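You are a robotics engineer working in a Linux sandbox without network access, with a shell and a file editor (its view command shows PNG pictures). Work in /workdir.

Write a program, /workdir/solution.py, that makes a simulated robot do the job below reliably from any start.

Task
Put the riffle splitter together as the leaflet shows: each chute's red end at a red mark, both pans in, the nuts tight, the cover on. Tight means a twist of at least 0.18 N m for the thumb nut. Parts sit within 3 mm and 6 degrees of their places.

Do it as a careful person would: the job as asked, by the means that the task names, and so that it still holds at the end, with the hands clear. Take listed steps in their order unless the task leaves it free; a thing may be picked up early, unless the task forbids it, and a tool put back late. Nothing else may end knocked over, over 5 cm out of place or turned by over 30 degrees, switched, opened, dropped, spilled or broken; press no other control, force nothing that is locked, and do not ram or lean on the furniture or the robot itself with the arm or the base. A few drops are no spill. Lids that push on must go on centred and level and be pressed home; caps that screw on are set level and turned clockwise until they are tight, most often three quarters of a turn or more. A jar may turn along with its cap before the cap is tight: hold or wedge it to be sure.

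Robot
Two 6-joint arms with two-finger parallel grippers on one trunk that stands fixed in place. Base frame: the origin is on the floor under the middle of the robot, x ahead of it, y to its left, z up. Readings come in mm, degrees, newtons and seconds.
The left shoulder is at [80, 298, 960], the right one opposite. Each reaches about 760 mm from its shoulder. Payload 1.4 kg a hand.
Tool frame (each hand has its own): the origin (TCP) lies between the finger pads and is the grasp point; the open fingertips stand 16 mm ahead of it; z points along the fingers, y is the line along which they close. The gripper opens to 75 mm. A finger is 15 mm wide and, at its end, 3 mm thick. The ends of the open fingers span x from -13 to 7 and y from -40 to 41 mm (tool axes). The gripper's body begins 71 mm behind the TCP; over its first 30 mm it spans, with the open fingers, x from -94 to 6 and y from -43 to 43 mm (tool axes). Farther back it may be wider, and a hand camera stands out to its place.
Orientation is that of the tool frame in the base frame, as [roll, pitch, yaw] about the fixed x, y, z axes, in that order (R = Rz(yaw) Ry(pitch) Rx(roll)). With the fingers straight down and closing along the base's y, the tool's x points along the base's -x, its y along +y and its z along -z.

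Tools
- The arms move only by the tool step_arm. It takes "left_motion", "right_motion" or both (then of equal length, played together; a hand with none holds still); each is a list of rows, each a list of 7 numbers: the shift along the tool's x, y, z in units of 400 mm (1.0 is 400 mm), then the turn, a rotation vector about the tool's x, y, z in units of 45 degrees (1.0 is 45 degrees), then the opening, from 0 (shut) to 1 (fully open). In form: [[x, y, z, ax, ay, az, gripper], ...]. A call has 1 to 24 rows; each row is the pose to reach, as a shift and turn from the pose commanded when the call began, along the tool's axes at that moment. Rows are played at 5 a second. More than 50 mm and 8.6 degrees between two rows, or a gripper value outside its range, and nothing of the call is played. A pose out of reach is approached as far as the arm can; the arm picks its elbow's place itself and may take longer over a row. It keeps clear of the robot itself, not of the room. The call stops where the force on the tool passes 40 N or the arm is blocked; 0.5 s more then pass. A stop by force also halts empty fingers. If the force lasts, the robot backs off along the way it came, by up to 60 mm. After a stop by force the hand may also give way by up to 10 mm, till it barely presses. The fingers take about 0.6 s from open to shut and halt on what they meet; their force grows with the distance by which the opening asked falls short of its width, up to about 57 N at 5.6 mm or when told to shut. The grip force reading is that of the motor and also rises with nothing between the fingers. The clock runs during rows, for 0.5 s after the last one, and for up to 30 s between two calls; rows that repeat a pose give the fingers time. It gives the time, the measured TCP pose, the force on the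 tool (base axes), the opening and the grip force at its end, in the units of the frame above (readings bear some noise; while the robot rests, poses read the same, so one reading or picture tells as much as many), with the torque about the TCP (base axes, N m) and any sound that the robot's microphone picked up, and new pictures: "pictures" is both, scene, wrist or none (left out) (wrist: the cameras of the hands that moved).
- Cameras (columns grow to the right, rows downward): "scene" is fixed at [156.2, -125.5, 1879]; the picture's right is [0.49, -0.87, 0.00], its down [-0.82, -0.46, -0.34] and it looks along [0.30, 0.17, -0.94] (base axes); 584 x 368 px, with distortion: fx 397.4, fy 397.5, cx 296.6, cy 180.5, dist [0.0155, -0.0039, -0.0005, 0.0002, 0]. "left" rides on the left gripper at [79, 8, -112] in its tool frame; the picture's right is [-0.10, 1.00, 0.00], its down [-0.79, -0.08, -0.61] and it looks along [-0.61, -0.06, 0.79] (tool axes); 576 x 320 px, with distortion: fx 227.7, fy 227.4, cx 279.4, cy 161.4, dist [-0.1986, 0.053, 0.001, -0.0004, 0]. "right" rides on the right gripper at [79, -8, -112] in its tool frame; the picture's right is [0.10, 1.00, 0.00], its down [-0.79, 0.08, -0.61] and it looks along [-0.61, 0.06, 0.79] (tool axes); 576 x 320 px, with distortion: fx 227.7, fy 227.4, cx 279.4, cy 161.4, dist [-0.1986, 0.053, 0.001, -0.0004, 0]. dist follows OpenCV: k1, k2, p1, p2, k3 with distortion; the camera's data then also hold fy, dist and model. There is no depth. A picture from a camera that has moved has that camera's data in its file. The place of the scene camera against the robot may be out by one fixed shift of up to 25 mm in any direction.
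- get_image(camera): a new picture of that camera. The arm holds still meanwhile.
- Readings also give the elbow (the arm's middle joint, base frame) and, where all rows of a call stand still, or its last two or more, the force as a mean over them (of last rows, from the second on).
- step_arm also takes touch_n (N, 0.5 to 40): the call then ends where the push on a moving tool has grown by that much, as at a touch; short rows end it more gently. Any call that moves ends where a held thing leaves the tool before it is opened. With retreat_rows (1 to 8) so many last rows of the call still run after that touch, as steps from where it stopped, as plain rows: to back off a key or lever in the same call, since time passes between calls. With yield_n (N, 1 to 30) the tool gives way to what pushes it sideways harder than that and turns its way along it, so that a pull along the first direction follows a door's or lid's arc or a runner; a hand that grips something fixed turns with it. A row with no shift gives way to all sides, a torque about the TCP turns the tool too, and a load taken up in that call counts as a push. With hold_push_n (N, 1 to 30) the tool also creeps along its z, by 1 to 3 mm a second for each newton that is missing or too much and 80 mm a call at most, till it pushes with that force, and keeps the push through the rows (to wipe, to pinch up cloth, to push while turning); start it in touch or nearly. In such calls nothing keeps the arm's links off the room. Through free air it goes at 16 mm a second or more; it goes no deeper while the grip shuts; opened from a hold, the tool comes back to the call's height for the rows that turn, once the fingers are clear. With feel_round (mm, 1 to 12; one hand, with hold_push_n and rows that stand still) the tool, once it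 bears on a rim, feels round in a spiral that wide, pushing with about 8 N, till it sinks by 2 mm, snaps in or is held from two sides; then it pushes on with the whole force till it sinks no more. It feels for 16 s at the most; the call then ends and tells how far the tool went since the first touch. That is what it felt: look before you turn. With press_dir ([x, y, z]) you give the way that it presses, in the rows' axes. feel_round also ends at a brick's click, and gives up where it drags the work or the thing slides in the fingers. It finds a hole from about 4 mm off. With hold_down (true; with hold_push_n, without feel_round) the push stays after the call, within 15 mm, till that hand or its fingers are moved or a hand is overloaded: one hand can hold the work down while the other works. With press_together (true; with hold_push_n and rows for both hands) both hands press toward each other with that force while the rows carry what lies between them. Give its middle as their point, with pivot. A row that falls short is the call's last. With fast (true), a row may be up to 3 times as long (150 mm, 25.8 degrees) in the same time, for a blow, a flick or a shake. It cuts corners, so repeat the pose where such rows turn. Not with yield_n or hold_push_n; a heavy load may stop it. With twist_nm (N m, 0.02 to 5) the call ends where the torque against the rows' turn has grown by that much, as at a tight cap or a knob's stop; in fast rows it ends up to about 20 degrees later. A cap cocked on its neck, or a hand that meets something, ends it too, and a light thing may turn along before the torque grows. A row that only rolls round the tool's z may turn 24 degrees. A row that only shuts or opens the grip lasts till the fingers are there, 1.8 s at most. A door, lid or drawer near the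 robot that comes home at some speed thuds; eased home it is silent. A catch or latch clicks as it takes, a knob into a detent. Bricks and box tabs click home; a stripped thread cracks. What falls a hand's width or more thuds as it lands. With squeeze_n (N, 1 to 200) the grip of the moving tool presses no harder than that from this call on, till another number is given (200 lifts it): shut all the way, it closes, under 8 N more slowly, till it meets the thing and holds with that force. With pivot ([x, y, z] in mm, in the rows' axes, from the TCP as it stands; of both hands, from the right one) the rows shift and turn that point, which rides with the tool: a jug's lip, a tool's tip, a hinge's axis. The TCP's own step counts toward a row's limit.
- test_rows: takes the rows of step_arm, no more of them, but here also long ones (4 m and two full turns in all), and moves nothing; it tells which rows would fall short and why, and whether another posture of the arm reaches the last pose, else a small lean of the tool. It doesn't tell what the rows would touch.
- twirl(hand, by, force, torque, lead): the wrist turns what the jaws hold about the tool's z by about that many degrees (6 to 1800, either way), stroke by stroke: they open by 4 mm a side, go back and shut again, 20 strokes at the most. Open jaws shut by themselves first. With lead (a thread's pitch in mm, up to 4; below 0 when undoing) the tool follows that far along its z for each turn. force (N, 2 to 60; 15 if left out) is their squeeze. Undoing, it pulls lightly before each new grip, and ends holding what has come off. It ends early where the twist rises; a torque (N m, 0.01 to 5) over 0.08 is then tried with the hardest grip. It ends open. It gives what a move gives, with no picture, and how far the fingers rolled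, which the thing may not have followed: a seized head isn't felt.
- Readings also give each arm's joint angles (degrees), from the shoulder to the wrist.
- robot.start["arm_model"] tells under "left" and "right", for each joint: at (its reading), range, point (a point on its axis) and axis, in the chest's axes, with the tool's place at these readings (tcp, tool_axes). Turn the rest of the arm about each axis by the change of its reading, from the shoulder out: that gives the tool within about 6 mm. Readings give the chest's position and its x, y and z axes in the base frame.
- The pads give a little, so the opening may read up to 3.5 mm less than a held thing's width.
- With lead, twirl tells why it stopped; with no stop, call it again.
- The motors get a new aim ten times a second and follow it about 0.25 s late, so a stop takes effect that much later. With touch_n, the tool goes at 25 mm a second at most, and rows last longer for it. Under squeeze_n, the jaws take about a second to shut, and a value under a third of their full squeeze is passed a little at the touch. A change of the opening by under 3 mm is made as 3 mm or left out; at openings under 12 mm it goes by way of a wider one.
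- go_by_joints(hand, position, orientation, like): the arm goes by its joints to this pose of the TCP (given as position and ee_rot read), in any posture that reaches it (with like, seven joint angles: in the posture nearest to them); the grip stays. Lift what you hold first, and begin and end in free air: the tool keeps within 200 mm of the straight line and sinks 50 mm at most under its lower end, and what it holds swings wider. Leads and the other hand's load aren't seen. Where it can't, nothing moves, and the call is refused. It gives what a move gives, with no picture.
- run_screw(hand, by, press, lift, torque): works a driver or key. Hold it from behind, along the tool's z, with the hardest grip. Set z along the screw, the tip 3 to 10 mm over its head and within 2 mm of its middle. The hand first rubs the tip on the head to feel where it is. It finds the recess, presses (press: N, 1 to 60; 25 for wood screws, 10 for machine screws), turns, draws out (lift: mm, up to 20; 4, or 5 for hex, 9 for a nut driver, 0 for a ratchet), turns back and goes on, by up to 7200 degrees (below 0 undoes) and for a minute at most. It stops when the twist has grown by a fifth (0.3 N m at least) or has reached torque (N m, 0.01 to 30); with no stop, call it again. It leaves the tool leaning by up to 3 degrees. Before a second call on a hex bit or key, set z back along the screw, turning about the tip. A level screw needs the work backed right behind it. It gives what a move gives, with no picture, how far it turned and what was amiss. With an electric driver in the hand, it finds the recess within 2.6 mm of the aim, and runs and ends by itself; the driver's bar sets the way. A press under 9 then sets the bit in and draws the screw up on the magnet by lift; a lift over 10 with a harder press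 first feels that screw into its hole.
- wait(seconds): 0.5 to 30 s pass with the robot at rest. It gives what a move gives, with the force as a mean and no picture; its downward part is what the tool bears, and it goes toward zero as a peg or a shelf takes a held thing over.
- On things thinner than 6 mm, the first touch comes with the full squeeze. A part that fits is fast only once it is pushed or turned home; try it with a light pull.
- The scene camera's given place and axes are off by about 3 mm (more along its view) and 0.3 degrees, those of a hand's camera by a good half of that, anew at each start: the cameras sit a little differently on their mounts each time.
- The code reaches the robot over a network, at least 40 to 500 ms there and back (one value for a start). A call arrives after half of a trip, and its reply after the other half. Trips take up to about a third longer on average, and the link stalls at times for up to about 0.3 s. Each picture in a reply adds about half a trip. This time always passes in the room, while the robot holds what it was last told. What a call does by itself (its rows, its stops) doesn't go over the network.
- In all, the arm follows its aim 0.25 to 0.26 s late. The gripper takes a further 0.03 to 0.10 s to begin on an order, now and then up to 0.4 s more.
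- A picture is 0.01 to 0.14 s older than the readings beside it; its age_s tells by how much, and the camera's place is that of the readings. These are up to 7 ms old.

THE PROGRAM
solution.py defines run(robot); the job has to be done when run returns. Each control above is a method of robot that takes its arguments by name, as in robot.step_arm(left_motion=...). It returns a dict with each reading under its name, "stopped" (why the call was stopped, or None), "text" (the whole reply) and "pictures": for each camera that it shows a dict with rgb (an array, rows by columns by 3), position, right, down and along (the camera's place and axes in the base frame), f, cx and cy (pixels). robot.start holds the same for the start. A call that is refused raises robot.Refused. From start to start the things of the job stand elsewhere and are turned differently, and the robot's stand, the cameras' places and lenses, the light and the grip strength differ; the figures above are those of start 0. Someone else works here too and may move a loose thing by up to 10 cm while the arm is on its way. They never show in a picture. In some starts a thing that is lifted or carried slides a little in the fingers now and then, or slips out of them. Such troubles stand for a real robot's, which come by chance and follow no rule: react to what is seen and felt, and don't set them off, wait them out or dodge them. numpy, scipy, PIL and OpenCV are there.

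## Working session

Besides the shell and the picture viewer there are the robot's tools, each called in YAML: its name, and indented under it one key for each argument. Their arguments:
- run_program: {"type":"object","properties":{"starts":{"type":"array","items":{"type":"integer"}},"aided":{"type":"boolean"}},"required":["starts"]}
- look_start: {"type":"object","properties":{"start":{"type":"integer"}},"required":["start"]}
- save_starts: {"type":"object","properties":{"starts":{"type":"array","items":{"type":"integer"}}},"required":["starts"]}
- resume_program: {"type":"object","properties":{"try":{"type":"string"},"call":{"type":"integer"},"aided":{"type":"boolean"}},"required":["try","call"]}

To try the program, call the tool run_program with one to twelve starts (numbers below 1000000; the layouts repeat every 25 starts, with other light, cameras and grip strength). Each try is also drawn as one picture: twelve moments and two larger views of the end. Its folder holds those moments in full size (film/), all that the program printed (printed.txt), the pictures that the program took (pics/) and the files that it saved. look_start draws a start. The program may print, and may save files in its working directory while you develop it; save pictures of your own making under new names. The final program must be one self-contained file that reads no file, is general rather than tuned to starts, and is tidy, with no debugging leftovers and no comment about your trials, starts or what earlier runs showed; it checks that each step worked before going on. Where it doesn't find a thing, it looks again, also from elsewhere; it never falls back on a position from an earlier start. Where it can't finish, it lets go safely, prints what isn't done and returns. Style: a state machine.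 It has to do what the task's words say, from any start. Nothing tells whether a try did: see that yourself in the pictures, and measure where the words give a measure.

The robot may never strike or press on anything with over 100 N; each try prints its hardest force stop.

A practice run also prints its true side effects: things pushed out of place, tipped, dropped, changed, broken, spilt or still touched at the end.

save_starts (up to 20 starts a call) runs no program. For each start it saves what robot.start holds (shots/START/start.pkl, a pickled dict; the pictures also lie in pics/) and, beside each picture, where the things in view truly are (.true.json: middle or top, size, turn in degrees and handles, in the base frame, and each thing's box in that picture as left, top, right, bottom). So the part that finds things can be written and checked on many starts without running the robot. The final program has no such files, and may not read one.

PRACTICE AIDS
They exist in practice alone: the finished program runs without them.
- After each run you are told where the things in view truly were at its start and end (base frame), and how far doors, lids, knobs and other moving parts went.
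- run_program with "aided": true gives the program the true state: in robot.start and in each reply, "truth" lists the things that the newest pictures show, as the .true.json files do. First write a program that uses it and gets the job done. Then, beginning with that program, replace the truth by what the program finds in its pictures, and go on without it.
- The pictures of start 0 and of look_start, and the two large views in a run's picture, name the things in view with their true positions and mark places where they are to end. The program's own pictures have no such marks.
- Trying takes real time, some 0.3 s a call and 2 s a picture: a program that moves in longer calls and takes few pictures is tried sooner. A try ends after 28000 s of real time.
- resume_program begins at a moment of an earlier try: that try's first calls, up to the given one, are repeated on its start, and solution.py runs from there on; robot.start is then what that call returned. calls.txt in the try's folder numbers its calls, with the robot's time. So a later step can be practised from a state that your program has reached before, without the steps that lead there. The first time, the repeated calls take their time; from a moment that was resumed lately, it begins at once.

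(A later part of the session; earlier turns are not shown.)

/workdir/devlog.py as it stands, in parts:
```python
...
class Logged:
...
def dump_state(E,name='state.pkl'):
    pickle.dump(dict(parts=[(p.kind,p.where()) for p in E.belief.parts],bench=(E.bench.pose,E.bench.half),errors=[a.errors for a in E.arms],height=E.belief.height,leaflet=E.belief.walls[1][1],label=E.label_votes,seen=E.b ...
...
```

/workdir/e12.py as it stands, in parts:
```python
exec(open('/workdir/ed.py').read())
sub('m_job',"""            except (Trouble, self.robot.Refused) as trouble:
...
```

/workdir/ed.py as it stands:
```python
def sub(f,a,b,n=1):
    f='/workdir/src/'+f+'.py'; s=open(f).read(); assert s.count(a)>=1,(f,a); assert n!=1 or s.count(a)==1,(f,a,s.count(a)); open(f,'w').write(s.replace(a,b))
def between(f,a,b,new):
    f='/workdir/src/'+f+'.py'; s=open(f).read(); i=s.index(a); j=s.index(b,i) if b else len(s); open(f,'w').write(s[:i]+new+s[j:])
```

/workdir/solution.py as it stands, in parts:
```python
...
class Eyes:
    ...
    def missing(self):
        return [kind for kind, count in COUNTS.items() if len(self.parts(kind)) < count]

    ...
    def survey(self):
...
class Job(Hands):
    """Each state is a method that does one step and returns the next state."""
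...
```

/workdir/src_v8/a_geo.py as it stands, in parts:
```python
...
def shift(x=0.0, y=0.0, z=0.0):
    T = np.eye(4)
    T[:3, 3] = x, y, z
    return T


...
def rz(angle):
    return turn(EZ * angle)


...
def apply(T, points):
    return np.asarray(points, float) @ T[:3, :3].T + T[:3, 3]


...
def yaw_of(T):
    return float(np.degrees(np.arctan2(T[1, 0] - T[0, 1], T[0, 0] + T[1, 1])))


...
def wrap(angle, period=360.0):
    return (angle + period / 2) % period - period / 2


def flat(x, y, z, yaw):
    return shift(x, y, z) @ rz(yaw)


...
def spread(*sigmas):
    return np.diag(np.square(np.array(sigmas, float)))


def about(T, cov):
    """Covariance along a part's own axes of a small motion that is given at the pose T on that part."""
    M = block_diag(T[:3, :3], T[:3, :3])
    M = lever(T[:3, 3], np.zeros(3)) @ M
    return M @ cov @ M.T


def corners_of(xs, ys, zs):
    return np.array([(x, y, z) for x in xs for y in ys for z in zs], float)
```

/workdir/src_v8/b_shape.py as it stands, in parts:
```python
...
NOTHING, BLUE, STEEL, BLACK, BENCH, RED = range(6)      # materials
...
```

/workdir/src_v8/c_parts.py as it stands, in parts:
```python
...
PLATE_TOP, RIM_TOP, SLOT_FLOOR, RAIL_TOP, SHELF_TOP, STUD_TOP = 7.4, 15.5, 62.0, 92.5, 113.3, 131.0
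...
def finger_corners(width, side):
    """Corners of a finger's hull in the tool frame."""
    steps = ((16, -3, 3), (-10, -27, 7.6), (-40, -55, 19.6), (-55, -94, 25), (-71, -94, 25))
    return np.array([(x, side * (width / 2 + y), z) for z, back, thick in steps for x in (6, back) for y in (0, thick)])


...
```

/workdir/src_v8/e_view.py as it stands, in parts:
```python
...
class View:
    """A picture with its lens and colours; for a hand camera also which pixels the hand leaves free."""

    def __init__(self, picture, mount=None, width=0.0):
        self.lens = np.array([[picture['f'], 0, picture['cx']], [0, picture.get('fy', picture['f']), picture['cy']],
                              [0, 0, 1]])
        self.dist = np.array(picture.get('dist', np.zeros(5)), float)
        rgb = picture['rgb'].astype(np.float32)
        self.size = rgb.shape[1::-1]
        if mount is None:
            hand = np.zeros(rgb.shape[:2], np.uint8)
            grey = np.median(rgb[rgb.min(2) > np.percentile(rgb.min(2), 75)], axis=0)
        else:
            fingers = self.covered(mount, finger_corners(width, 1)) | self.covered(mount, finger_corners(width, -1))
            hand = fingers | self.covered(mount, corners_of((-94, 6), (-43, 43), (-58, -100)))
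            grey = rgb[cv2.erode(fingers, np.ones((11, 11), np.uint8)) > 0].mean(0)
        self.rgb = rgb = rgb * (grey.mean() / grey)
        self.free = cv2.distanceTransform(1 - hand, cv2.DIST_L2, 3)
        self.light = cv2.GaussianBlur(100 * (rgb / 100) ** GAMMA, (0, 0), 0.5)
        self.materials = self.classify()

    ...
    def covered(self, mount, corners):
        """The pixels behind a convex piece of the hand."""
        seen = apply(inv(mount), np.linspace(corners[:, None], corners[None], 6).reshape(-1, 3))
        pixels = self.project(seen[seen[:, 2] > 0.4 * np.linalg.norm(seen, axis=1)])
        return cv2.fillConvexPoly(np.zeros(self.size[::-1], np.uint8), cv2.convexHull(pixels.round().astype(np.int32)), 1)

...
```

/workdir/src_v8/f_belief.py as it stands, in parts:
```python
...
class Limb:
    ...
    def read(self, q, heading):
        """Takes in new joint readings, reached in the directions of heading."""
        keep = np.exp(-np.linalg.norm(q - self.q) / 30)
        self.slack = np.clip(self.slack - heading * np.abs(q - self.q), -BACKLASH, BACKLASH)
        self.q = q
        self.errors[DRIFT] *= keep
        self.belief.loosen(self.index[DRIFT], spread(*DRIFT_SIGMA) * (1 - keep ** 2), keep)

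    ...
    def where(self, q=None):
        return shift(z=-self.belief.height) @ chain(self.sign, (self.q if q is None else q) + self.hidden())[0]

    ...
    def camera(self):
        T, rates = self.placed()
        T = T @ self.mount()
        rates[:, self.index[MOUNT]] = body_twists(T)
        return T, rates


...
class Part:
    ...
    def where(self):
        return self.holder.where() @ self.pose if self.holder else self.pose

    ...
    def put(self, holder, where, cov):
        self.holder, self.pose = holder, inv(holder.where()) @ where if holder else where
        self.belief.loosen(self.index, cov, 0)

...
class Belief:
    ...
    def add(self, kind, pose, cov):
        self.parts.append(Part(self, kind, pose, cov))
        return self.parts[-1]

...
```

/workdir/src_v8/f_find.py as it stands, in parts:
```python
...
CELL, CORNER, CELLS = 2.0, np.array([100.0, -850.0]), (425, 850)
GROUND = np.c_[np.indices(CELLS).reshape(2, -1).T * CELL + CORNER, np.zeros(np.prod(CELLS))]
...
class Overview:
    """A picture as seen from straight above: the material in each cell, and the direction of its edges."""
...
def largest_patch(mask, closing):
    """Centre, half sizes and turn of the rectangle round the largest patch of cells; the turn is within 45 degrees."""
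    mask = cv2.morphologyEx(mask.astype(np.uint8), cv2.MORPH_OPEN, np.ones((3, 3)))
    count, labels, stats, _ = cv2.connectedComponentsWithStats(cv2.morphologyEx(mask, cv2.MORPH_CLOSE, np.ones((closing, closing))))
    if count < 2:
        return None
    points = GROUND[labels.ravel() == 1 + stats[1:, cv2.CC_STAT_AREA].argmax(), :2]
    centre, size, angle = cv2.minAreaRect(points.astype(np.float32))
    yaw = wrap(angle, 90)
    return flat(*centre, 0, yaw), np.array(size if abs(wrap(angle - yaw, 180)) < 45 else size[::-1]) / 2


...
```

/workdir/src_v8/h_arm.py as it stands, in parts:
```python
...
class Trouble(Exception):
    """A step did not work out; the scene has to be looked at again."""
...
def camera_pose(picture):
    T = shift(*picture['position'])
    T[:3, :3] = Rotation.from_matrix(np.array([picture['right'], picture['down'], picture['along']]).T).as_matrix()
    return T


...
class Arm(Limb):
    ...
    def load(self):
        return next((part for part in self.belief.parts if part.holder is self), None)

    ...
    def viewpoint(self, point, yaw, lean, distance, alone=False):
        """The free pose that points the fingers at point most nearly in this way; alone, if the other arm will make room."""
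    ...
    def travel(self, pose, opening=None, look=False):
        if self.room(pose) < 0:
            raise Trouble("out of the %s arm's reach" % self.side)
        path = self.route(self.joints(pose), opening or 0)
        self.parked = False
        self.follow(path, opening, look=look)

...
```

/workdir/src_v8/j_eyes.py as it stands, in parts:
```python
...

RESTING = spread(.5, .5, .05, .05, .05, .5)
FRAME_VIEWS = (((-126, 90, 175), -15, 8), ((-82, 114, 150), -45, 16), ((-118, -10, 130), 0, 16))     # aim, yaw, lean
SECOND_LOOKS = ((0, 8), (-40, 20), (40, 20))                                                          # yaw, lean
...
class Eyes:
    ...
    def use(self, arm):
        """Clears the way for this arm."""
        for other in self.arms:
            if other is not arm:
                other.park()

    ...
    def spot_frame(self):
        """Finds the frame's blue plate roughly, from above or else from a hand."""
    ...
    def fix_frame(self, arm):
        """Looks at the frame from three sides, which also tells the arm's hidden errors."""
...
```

View /workdir/tmp/a.png

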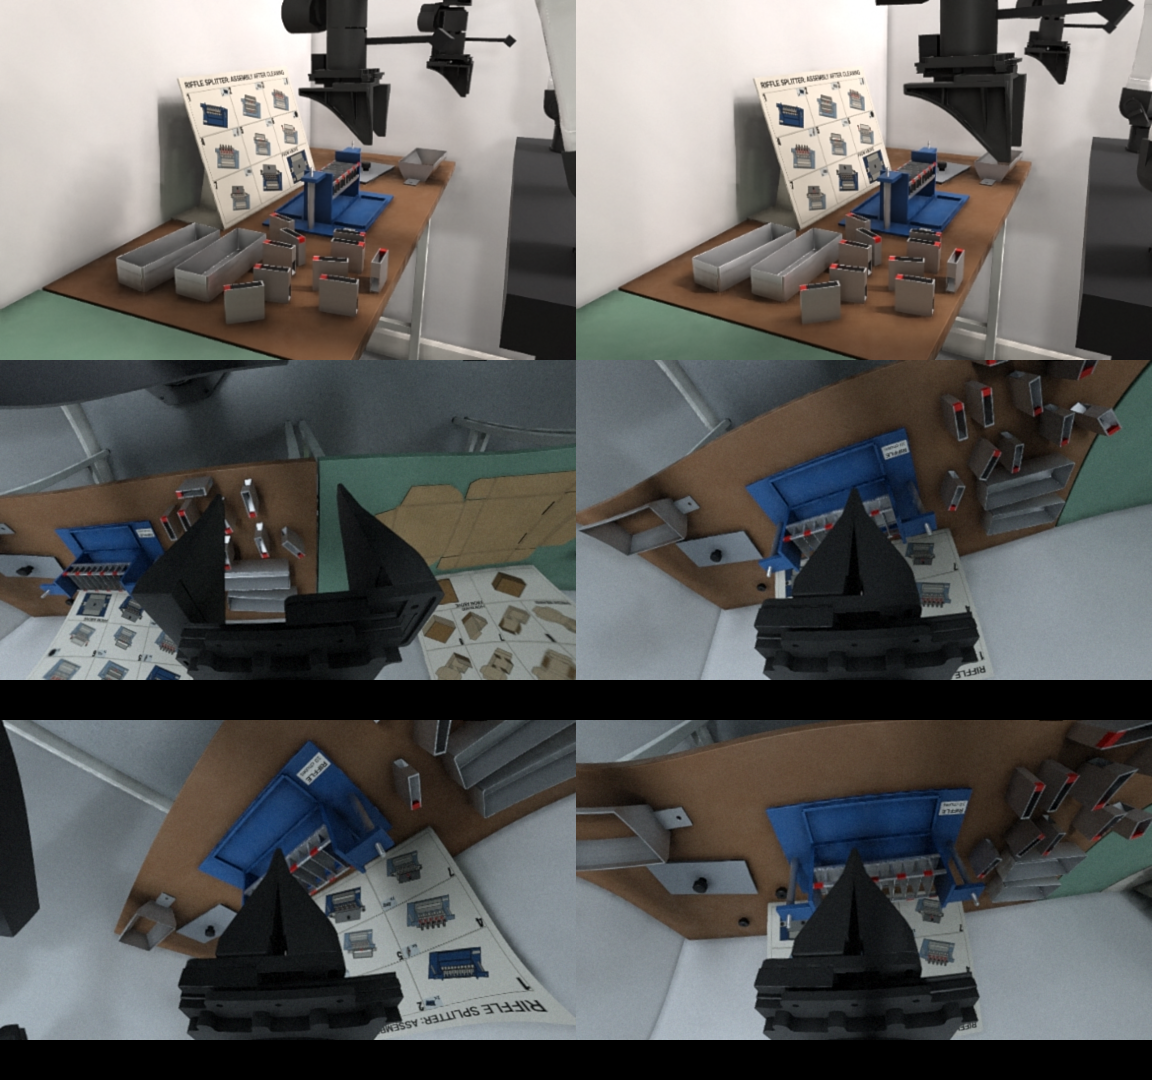

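```bash
cd /workdir && python - <<'EOF'
import glob,json,re,numpy as np
seen={}
for f in glob.glob('runs/*/pics/000_scene.json')+glob.glob('shots/*/pics/*scene.json'):
    m=re.search(r'start(\d+)|shots/(\d+)',f); s=int(m.group(1) or m.group(2))
    d=json.load(open(f)); seen[s]=(d['position'],d['along'],d['f'])
P=np.array([v[0] for v in seen.values()])
print(len(P),'starts; z percentiles',np.percentile(P[:,2],[0,2,5,10,50,90,100]))
for s,v in sorted(seen.items(),key=lambda kv:-kv[1][1][2])[:12]: print(s,v)
EOF
cat > t79.py <<'EOF'
exec(open('/workdir/dev.py').read())
import json,sys
from PIL import Image
def note(*a): pass
def snap(*a): pass
def pic(path):
    d=json.load(open(path+'.json')); d['rgb']=np.array(Image.open(path+'.png').convert('RGB')); return d
p='runs/029_start708/pics/'
for n in ('001_scene','004_scene'):
    picture=pic(p+n); view=View(picture)
    ov=Overview(view, shift(z=-740 - PLATE_TOP) @ camera_pose(picture))
    print(n,(ov.materials==BLUE).sum(),(ov.materials!=0).sum(),largest_patch(ov.materials==BLUE,7))
picture=pic(p+'005_left')
mount=shift(79,8,-112); mount[:3,:3]=Rotation.from_matrix(np.array([[-0.10,1,0],[-.79,-.08,-.61],[-.61,-.06,.79]]).T).as_matrix()
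view=View(picture,mount,75)
ov=Overview(view, shift(z=-740 - PLATE_TOP) @ camera_pose(picture))
r=largest_patch(ov.materials==BLUE,7); print(r[0][:3,3],yaw_of(r[0]),r[1])
EOF
python t79.py
```

```text
105 starts; z percentiles [1102.6   1240.024 1471.82  1658.32  1867.    2181.04  2214.8  ]
708 ([186.0, 922.2, 1102.6], [0.3924, -0.8743, -0.2856], 497.3)
20 ([75.5, 788.2, 1103.5], [0.4943, -0.81, -0.3154], 497.3)
617 ([-27.5, 762.8, 1267.9], [0.5964, -0.6787, -0.4286], 497.3)
700 ([-162.2, 720.7, 1293.1], [0.6617, -0.6107, -0.4351], 497.3)
718 ([-41.6, 800.3, 1237.6], [0.573, -0.686, -0.4484], 497.3)
202 ([25.4, 1017.3, 1576.2], [0.3795, -0.7126, -0.5901], 497.3)
502 ([65.8, 1042.5, 1557.7], [0.3386, -0.73, -0.5937], 497.3)
5 ([-554.3, 1537.5, 2188.4], [0.4598, -0.6477, -0.6075], 497.3)
504 ([-27.2, 960.6, 1643.8], [0.45, -0.6311, -0.6318], 497.3)
619 ([127.1, 782.3, 1469.5], [0.3855, -0.6355, -0.669], 481.8)
705 ([-190.2, 1039.9, 2148.4], [0.3727, -0.5368, -0.757], 497.3)
501 ([-168.0, 657.7, 1896.7], [0.4613, -0.4442, -0.768], 497.3)
001_scene 0 48208 None
004_scene 0 48208 None
[487.85 -54.02   0.  ] 40.55261230468749 [129.34 168.96]
```

```bash
cd /workdir && ls shots | tr '\n' ' '; ls shots/8 shots/8/pics; python - <<'EOF'
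import json,glob
d=json.load(open(glob.glob('/workdir/shots/8/**/*scene*.true.json',recursive=True)[0])); print(str(d)[:500])
EOF
grep -n "largest_patch\|spot_frame\|fix_frame" src/*.py; sed -n '/def spot_frame/,/def sweep/p' src/j_eyes.py; sed -n '/def survey/,$p' src/j_eyes.py
```

```text
0 1 10 11 12 13 14 15 16 17 18 19 2 20 21 22 23 24 3 4 5 6 7 8 9 shots/8:
pics
start.pkl

shots/8/pics:
000_left.json
000_left.png
000_left.true.json
000_right.json
000_right.png
000_right.true.json
000_scene.json
000_scene.png
000_scene.true.json
{'time_s': 0.0, 'things': [{'name': 'splitter frame', 'centre': [508.0, -20.0, 805.0], 'size': [284.0, 200.0, 131.0], 'yaw': -90.0, 'tilt': 0, 'foot_top_z': [740.0, 871.0], 'box': [234, 100, 360, 221]}, {'name': 'chute', 'centre': [405.0, 190.0, 765.0], 'size': [14.0, 52.0, 50.0], 'yaw': 94.0, 'tilt': 0, 'foot_top_z': [740.0, 790.0], 'box': [273, 233, 284, 250]}, {'name': 'chute', 'centre': [395.0, 230.0, 765.0], 'size': [14.0, 52.0, 50.0], 'yaw': 94.0, 'tilt': 0, 'foot_top_z': [740.0, 790.0], '
src/f_find.py:80:def largest_patch(mask, closing):
src/f_find.py:102:        self.pose, self.half = largest_patch(self.bare > 0.4 * self.seen, 9) or (self.pose, self.half)
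src/j_eyes.py:160:    def spot_frame(self):
src/j_eyes.py:166:            patch = largest_patch(Overview(view, shift(z=-self.belief.height - PLATE_TOP) @ camera_pose(picture)).materials == BLUE, 7)
src/j_eyes.py:172:    def fix_frame(self, arm):
src/j_eyes.py:208:        self.frame = self.frame or self.spot_frame()
src/j_eyes.py:210:            self.fix_frame(arm)
    def spot_frame(self):
        """Finds the frame's blue plate roughly, from above or else from a hand."""
        for camera in ('scene', 'scene', 'left', 'right'):
            picture = self.robot.get_image(camera=camera)['pictures'][camera]
            arm = next((arm for arm in self.arms if arm.side == camera), None)
            view = View(picture, arm.mount(), arm.width) if arm else View(picture)
            patch = largest_patch(Overview(view, shift(z=-self.belief.height - PLATE_TOP) @ camera_pose(picture)).materials == BLUE, 7)
            if patch and np.all(np.abs(patch[1] - (100, 150)) < (30, 45)):
                return self.belief.add('frame', patch[0], spread(20, 20, .05, .05, .05, 3))
            self.use(None)
        raise Trouble('the frame is not to be seen')

    def fix_frame(self, arm):
        """Looks at the frame from three sides, which also tells the arm's hidden errors."""
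        self.use(arm)
        for aim in FRAME_VIEWS:
            self.look_at_frame(arm, *aim)
            view, saved = arm.view(), self.belief.save()
            self.belief.align(view, arm, self.frame)
            self.belief.observe(view, arm, self.belief.parts, 8)
            snap(self.belief, view, arm, FOUND[0], 'fix')  # DEV
            if self.frame.match < 0.5:
                self.belief.restore(saved)
                continue
            if arm is self.arms[1]:
                self.chart(arm, view)
            label = view.project(apply(inv(arm.camera()[0]) @ self.frame.pose, corners_of((-80, -72, -64), (104, 112, 120), (PLATE_TOP,))))
            self.label_votes += np.float32([0, -1, 1, 0, 0, 0])[view.material_at(label[None])].sum()
            arm.fixed = True
        if not arm.fixed:
            raise Trouble('the %s camera does not make out the frame' % arm.side)

    def sweep(self, arm, views, least=0, toppled=False):
    def survey(self):
        self.wary(True)
        for arm in self.arms:
            if not arm.fixed and arm.width > 70:
                self.belief.observe(arm.view(), arm, [Fingers(arm, arm.width)])
        self.frame = self.frame or self.spot_frame()
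        for arm in self.arms:
            self.fix_frame(arm)
        for arm in self.arms[::-1]:
            self.sweep(arm, SIDE_VIEWS[:3], 3)
        self.wary(False)
```

```bash
cd /workdir && cat > t80.py <<'EOF'
exec(open('/workdir/dev.py').read())
import json,sys,re
from PIL import Image
def note(*a): pass
def snap(*a): pass
def pic(path):
    d=json.load(open(path+'.json')); d['rgb']=np.array(Image.open(path+'.png').convert('RGB')); return d
TR={}
for L in range(25):
    for c in ('scene','left','right'):
        for t in json.load(open(f'shots/{L}/pics/000_{c}.true.json'))['things']:
            if t['name']=='splitter frame': TR[L]=(*t['centre'][:2],wrap(t['yaw']+90,180))
def find_plate2(overview):
    blue, bare = (np.float32(overview.materials == material) for material in (BLUE, BENCH))
    grid, options = corners_of(*2 * [np.arange(-200, 201, CELL)], (0,)), []
    for yaw in range(-45, 46, 3):
        out = (np.abs(apply(rz(-yaw), grid))[:, :2] - (100, 142)).max(1).reshape(201, 201)
        scores = cv2.filter2D(blue - bare, -1, np.float32((out < 0) - 2 * (np.abs(out - 10) < 10)) / np.sum(out < 0), borderType=cv2.BORDER_CONSTANT)
        options.append((scores.max(), *GROUND[scores.argmax()], yaw))
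    return max(options)
def mount_of(side):
    s=1 if side=='left' else -1
    m=shift(79,8*s,-112); m[:3,:3]=Rotation.from_matrix(np.array([[-0.10*s,1,0],[-.79,-.08*s,-.61],[-.61,-.06*s,.79]]).T).as_matrix(); return m
if __name__=='__main__':
  dirs={}
  for f in glob.glob('runs/*/pics/000_scene.json')+glob.glob('shots/*/pics/000_scene.json'):
    m=re.search(r'start(\d+)|shots/(\d+)',f); dirs[int(m.group(1) or m.group(2))]=os.path.dirname(f)
  cam=sys.argv[1]; rows=[]
  for s,d in sorted(dirs.items()):
    picture=pic(d+'/000_'+cam); view=View(picture) if cam=='scene' else View(picture,mount_of(cam),75)
    ov=Overview(view, shift(z=-740 - PLATE_TOP) @ camera_pose(picture)); t=time.time()
    sc,x,y,_,yaw=find_plate2(ov); t=time.time()-t
    tr=TR[s%25]; old=largest_patch(ov.materials==BLUE,7)
    ok=old and np.all(np.abs(old[1] - (100, 150)) < (30, 45))
    e=(x-tr[0],y-tr[1],yaw-tr[2]); eo=(old[0][0,3]-tr[0],old[0][1,3]-tr[1],yaw_of(old[0])-tr[2]) if ok else (np.nan,)*3
    rows.append((s,sc,*e,*eo,picture['along'][2]))
  rows=np.array(rows); np.set_printoptions(suppress=True,linewidth=150,precision=2)
  print('time',t); print(rows[np.argsort(rows[:,1])][:14].round(2))
  good=rows[:,1]>0.3; print('n',good.sum(),'of',len(rows),'max err',np.abs(rows[good,2:5]).max(0),'rms',np.sqrt((rows[good,2:5]**2).mean(0)))
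  print('old n',np.isfinite(rows[:,5]).sum(),'max',np.nanmax(np.abs(rows[:,5:8]),0),'rms',np.sqrt(np.nanmean(rows[:,5:8]**2,0)))
  g=rows[good]; print(g[np.argsort(-np.abs(g[:,2:5]*(1,1,4)).max(1))][:6].round(2))
EOF
(python t80.py scene > tmp/o1.txt 2>&1 &) ; python t80.py left; sleep 10; cat tmp/o1.txt
```

```text
time 0.6745312213897705
[[ 24.     0.69   0.    -8.     8.      nan    nan    nan  -0.79]
 [604.     0.71 -27.    -8.    -4.      nan    nan    nan  -0.79]
 [104.     0.71 -25.     2.    -1.      nan    nan    nan  -0.79]
 [202.     0.73   8.   -12.     0.      nan    nan    nan  -0.79]
 [ 21.     0.74 -41.   -20.    19.      nan    nan    nan  -0.79]
 [321.     0.75 -37.    22.     1.   -21.26  29.51  -0.64  -0.8 ]
 [200.     0.75 -79.    56.    -7.      nan    nan    nan  -0.79]
 [703.     0.76  -5.   -24.    -2.     9.68 -15.25   0.56  -0.79]
 [408.     0.76   4.   -20.     0.      nan    nan    nan  -0.79]
 [208.     0.77   8.   -46.     0.      nan    nan    nan  -0.79]
 [  4.     0.78 -27.    -2.    -1.   -53.36 -31.98  -1.9   -0.79]
 [  8.     0.78   2.   -48.     0.      nan    nan    nan  -0.79]
 [  7.     0.78  -2.    -1.     2.      nan    nan    nan  -0.79]
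 [622.     0.8  -26.    19.     1.      nan    nan    nan  -0.79]]
n 105 of 105 max err [79. 88. 19.] rms [23.4  27.65  3.5 ]
old n 68 max [60.64 70.1  39.08] rms [25.56 25.82  5.48]
[[105.     0.86 -18.   -88.    -2.      nan    nan    nan  -0.79]
 [200.     0.75 -79.    56.    -7.      nan    nan    nan  -0.79]
 [ 21.     0.74 -41.   -20.    19.      nan    nan    nan  -0.79]
 [ 11.     1.04   5.    64.     3.    16.62  54.15   1.36  -0.8 ]
 [711.     1.02   5.    64.     0.    19.22  57.09   0.76  -0.79]
 [311.     0.99   5.    62.     0.    18.1   55.21   1.19  -0.8 ]]
time 0.8126518726348877
[[708.     0.21 130.   318.     3.      nan    nan    nan  -0.29]
 [ 20.     0.26 -21.   262.   -18.      nan    nan    nan  -0.32]
 [501.     0.36  42.   -43.   -24.      nan    nan    nan  -0.77]
 [ 27.     0.37  44.   -36.   -24.      nan    nan    nan  -0.8 ]
 [101.     0.44  20.   -13.    -9.      nan    nan    nan  -0.81]
 [614.     0.44 -11.   -10.     1.      nan    nan    nan  -0.86]
 [321.     0.48   3.     4.    -2.      nan    nan    nan  -0.82]
 [  8.     0.48   8.    14.     0.      nan    nan    nan  -0.87]
 [206.     0.57 -12.    12.     1.      nan    nan    nan  -0.78]
 [ 23.     0.57 -21.    61.    -2.     0.58  36.29   1.44  -0.77]
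 [ 25.     0.58   7.     4.    -1.      nan    nan    nan  -0.84]
 [721.     0.62 -15.     4.    -2.     2.08  23.69   0.01  -0.78]
 [105.     0.64   4.     0.     1.    26.22  11.13  -3.09  -0.89]
 [705.     0.67  -2.    14.    -2.    22.    42.     1.    -0.76]]
n 103 of 105 max err [44. 61. 24.] rms [10.7  12.73  3.78]
old n 89 max [43.9 42.   9. ] rms [ 9.81 16.97  1.27]
[[ 27.     0.37  44.   -36.   -24.      nan    nan    nan  -0.8 ]
 [501.     0.36  42.   -43.   -24.      nan    nan    nan  -0.77]
 [ 23.     0.57 -21.    61.    -2.     0.58  36.29   1.44  -0.77]
 [101.     0.44  20.   -13.    -9.      nan    nan    nan  -0.81]
 [502.     0.9   -6.    28.     0.      nan    nan    nan  -0.59]
 [504.     0.9   -5.    26.    -1.      nan    nan    nan  -0.63]]
```

```bash
cd /workdir && cat > e13.py <<'EOF'
exec(open('/workdir/ed.py').read())
between('j_eyes','    def spot_frame(self):','    def fix_frame(self, arm):','''    def spot_frame(self, arm):
        """Finds the frame roughly, from a place high over the bench that differs each time."""
        self.use(arm)
        arm.travel(arm.viewpoint(arm.chance.normal((400, 90 * arm.sign, 0), (20, 40, 0)), 0, 8, 230), 0, look=True)
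        score, pose = find_plate(Overview(arm.view(), shift(z=-PLATE_TOP) @ arm.camera()[0]))
        note('spot', arm.side, score, pose[:2, 3], yaw_of(pose), arm.where()[:3, 3])  # DEV
        if score < 0.5:
            raise Trouble('the frame is not to be seen')
        self.frame = self.frame or self.belief.add('frame', pose, SPOTTED)
        self.frame.put(None, pose, SPOTTED)

''')
sub('j_eyes','''        """Looks at the frame from three sides, which also tells the arm's hidden errors."""''',
'''        """Looks at the frame from three sides, which also tells the arm's hidden errors; says whether it matched."""''')
sub('j_eyes','''        if not arm.fixed:
            raise Trouble('the %s camera does not make out the frame' % arm.side)
''','''        return arm.fixed
''')
sub('j_eyes','''        self.frame = self.frame or self.spot_frame()
        for arm in self.arms:
            self.fix_frame(arm)
''','''        for arm in self.arms:
            if not (self.frame and self.fix_frame(arm)):
                self.spot_frame(arm)
                if not self.fix_frame(arm):
                    raise Trouble('the %s camera does not make out the frame' % arm.side)
''')
sub('j_eyes','''RESTING = spread(.5, .5, .05, .05, .05, .5)
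''','''SPOTTED, RESTING = spread(20, 20, .05, .05, .05, 3), spread(.5, .5, .05, .05, .05, .5)
''')
sub('f_find','''def largest_patch(mask, closing):''','''def find_plate(overview):
    """Score and pose of the frame's plate: that oblong which is most blue within and most bare round about."""
    blueness = np.float32(overview.materials == BLUE) - (overview.materials == BENCH)
    steps, options = np.arange(-200, 201, CELL), []
    for yaw in range(-45, 46, 3):
        out = (np.abs(apply(rz(-yaw), corners_of(steps, steps, (0,))))[:, :2] - (100, 142)).max(1).reshape(len(steps), -1)
        kernel = ((out < 0) - 2 * (np.abs(out - 10) < 10)) / np.sum(out < 0)
        scores = cv2.filter2D(blueness, -1, kernel, borderType=cv2.BORDER_CONSTANT)
        options.append((scores.max(), flat(*GROUND[scores.argmax()], yaw)))
    return max(options, key=lambda option: option[0])


def largest_patch(mask):''')
sub('f_find','np.ones((closing, closing))','np.ones((9, 9))')
sub('f_find','largest_patch(self.bare > 0.4 * self.seen, 9)','largest_patch(self.bare > 0.4 * self.seen)')
between('e_view','''    """A picture with its lens and colours;''','''        self.rgb = rgb = rgb''','''    """A hand camera's picture with its lens and colours, and which pixels the hand leaves free."""

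    def __init__(self, picture, mount, width):
        self.lens = np.array([[picture['f'], 0, picture['cx']], [0, picture.get('fy', picture['f']), picture['cy']],
                              [0, 0, 1]])
        self.dist = np.array(picture.get('dist', np.zeros(5)), float)
        rgb = picture['rgb'].astype(np.float32)
        self.size = rgb.shape[1::-1]
        fingers = self.covered(mount, finger_corners(width, 1)) | self.covered(mount, finger_corners(width, -1))
        hand = fingers | self.covered(mount, corners_of((-94, 6), (-43, 43), (-58, -100)))
        grey = rgb[cv2.erode(fingers, np.ones((11, 11), np.uint8)) > 0].mean(0)
''')
EOF
python e13.py; diff -r src_v8 src | head -150; python build.py; grep -n "scene" mock.py | head
```

```text
diff -r src_v8/e_view.py src/e_view.py
11c11
<     """A picture with its lens and colours; for a hand camera also which pixels the hand leaves free."""
---
>     """A hand camera's picture with its lens and colours, and which pixels the hand leaves free."""
13c13
<     def __init__(self, picture, mount=None, width=0.0):
---
>     def __init__(self, picture, mount, width):
19,25c19,21
<         if mount is None:
<             hand = np.zeros(rgb.shape[:2], np.uint8)
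<             grey = np.median(rgb[rgb.min(2) > np.percentile(rgb.min(2), 75)], axis=0)
<         else:
<             fingers = self.covered(mount, finger_corners(width, 1)) | self.covered(mount, finger_corners(width, -1))
<             hand = fingers | self.covered(mount, corners_of((-94, 6), (-43, 43), (-58, -100)))
<             grey = rgb[cv2.erode(fingers, np.ones((11, 11), np.uint8)) > 0].mean(0)
---
>         fingers = self.covered(mount, finger_corners(width, 1)) | self.covered(mount, finger_corners(width, -1))
>         hand = fingers | self.covered(mount, corners_of((-94, 6), (-43, 43), (-58, -100)))
>         grey = rgb[cv2.erode(fingers, np.ones((11, 11), np.uint8)) > 0].mean(0)
diff -r src_v8/f_find.py src/f_find.py
80c80,92
< def largest_patch(mask, closing):
---
> def find_plate(overview):
>     """Score and pose of the frame's plate: that oblong which is most blue within and most bare round about."""
>     blueness = np.float32(overview.materials == BLUE) - (overview.materials == BENCH)
>     steps, options = np.arange(-200, 201, CELL), []
>     for yaw in range(-45, 46, 3):
>         out = (np.abs(apply(rz(-yaw), corners_of(steps, steps, (0,))))[:, :2] - (100, 142)).max(1).reshape(len(steps), -1)
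>         kernel = ((out < 0) - 2 * (np.abs(out - 10) < 10)) / np.sum(out < 0)
>         scores = cv2.filter2D(blueness, -1, kernel, borderType=cv2.BORDER_CONSTANT)
>         options.append((scores.max(), flat(*GROUND[scores.argmax()], yaw)))
>     return max(options, key=lambda option: option[0])
> 
> 
> def largest_patch(mask):
83c95
<     count, labels, stats, _ = cv2.connectedComponentsWithStats(cv2.morphologyEx(mask, cv2.MORPH_CLOSE, np.ones((closing, closing))))
---
>     count, labels, stats, _ = cv2.connectedComponentsWithStats(cv2.morphologyEx(mask, cv2.MORPH_CLOSE, np.ones((9, 9))))
102c114
<         self.pose, self.half = largest_patch(self.bare > 0.4 * self.seen, 9) or (self.pose, self.half)
---
>         self.pose, self.half = largest_patch(self.bare > 0.4 * self.seen) or (self.pose, self.half)
diff -r src_v8/j_eyes.py src/j_eyes.py
5c5
< RESTING = spread(.5, .5, .05, .05, .05, .5)
---
> SPOTTED, RESTING = spread(20, 20, .05, .05, .05, 3), spread(.5, .5, .05, .05, .05, .5)
160,170c160,169
<     def spot_frame(self):
<         """Finds the frame's blue plate roughly, from above or else from a hand."""
<         for camera in ('scene', 'scene', 'left', 'right'):
<             picture = self.robot.get_image(camera=camera)['pictures'][camera]
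<             arm = next((arm for arm in self.arms if arm.side == camera), None)
<             view = View(picture, arm.mount(), arm.width) if arm else View(picture)
<             patch = largest_patch(Overview(view, shift(z=-self.belief.height - PLATE_TOP) @ camera_pose(picture)).materials == BLUE, 7)
<             if patch and np.all(np.abs(patch[1] - (100, 150)) < (30, 45)):
<                 return self.belief.add('frame', patch[0], spread(20, 20, .05, .05, .05, 3))
<             self.use(None)
<         raise Trouble('the frame is not to be seen')
---
>     def spot_frame(self, arm):
>         """Finds the frame roughly, from a place high over the bench that differs each time."""
>         self.use(arm)
>         arm.travel(arm.viewpoint(arm.chance.normal((400, 90 * arm.sign, 0), (20, 40, 0)), 0, 8, 230), 0, look=True)
>         score, pose = find_plate(Overview(arm.view(), shift(z=-PLATE_TOP) @ arm.camera()[0]))
>         note('spot', arm.side, score, pose[:2, 3], yaw_of(pose), arm.where()[:3, 3])  # DEV
>         if score < 0.5:
>             raise Trouble('the frame is not to be seen')
>         self.frame = self.frame or self.belief.add('frame', pose, SPOTTED)
>         self.frame.put(None, pose, SPOTTED)
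173c172
<         """Looks at the frame from three sides, which also tells the arm's hidden errors."""
---
>         """Looks at the frame from three sides, which also tells the arm's hidden errors; says whether it matched."""
189,190c188
<         if not arm.fixed:
<             raise Trouble('the %s camera does not make out the frame' % arm.side)
---
>         return arm.fixed
208d205
<         self.frame = self.frame or self.spot_frame()
210c207,210
<             self.fix_frame(arm)
---
>             if not (self.frame and self.fix_frame(arm)):
>                 self.spot_frame(arm)
>                 if not self.fix_frame(arm):
>                     raise Trouble('the %s camera does not make out the frame' % arm.side)
undefined []
unused []
unused attrs set()
2620 lines; longest 145
```

```bash
cd /workdir && cat > sol_survey.py <<'EOF'
exec(open('/workdir/dev.py').read()); exec(open('/workdir/devlog.py').read())
def run(robot):
    robot=ROB[0]=Logged(robot); J=Job(robot)
    try: J.survey()
    except Exception:
        import traceback; note('CRASH',traceback.format_exc()); print('CRASH'); return
    print('frame',J.frame.pose[:2,3].round(),round(yaw_of(J.frame.pose)),'missing',J.missing(),'calls',robot.n)
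    dump_state(J)
EOF
cp sol_survey.py solution.py; timeout 300 python mock.py 5 2>&1 | tail -3
```

```text
The splitter is assembled.
5 299 calls 856 s 29 []
```

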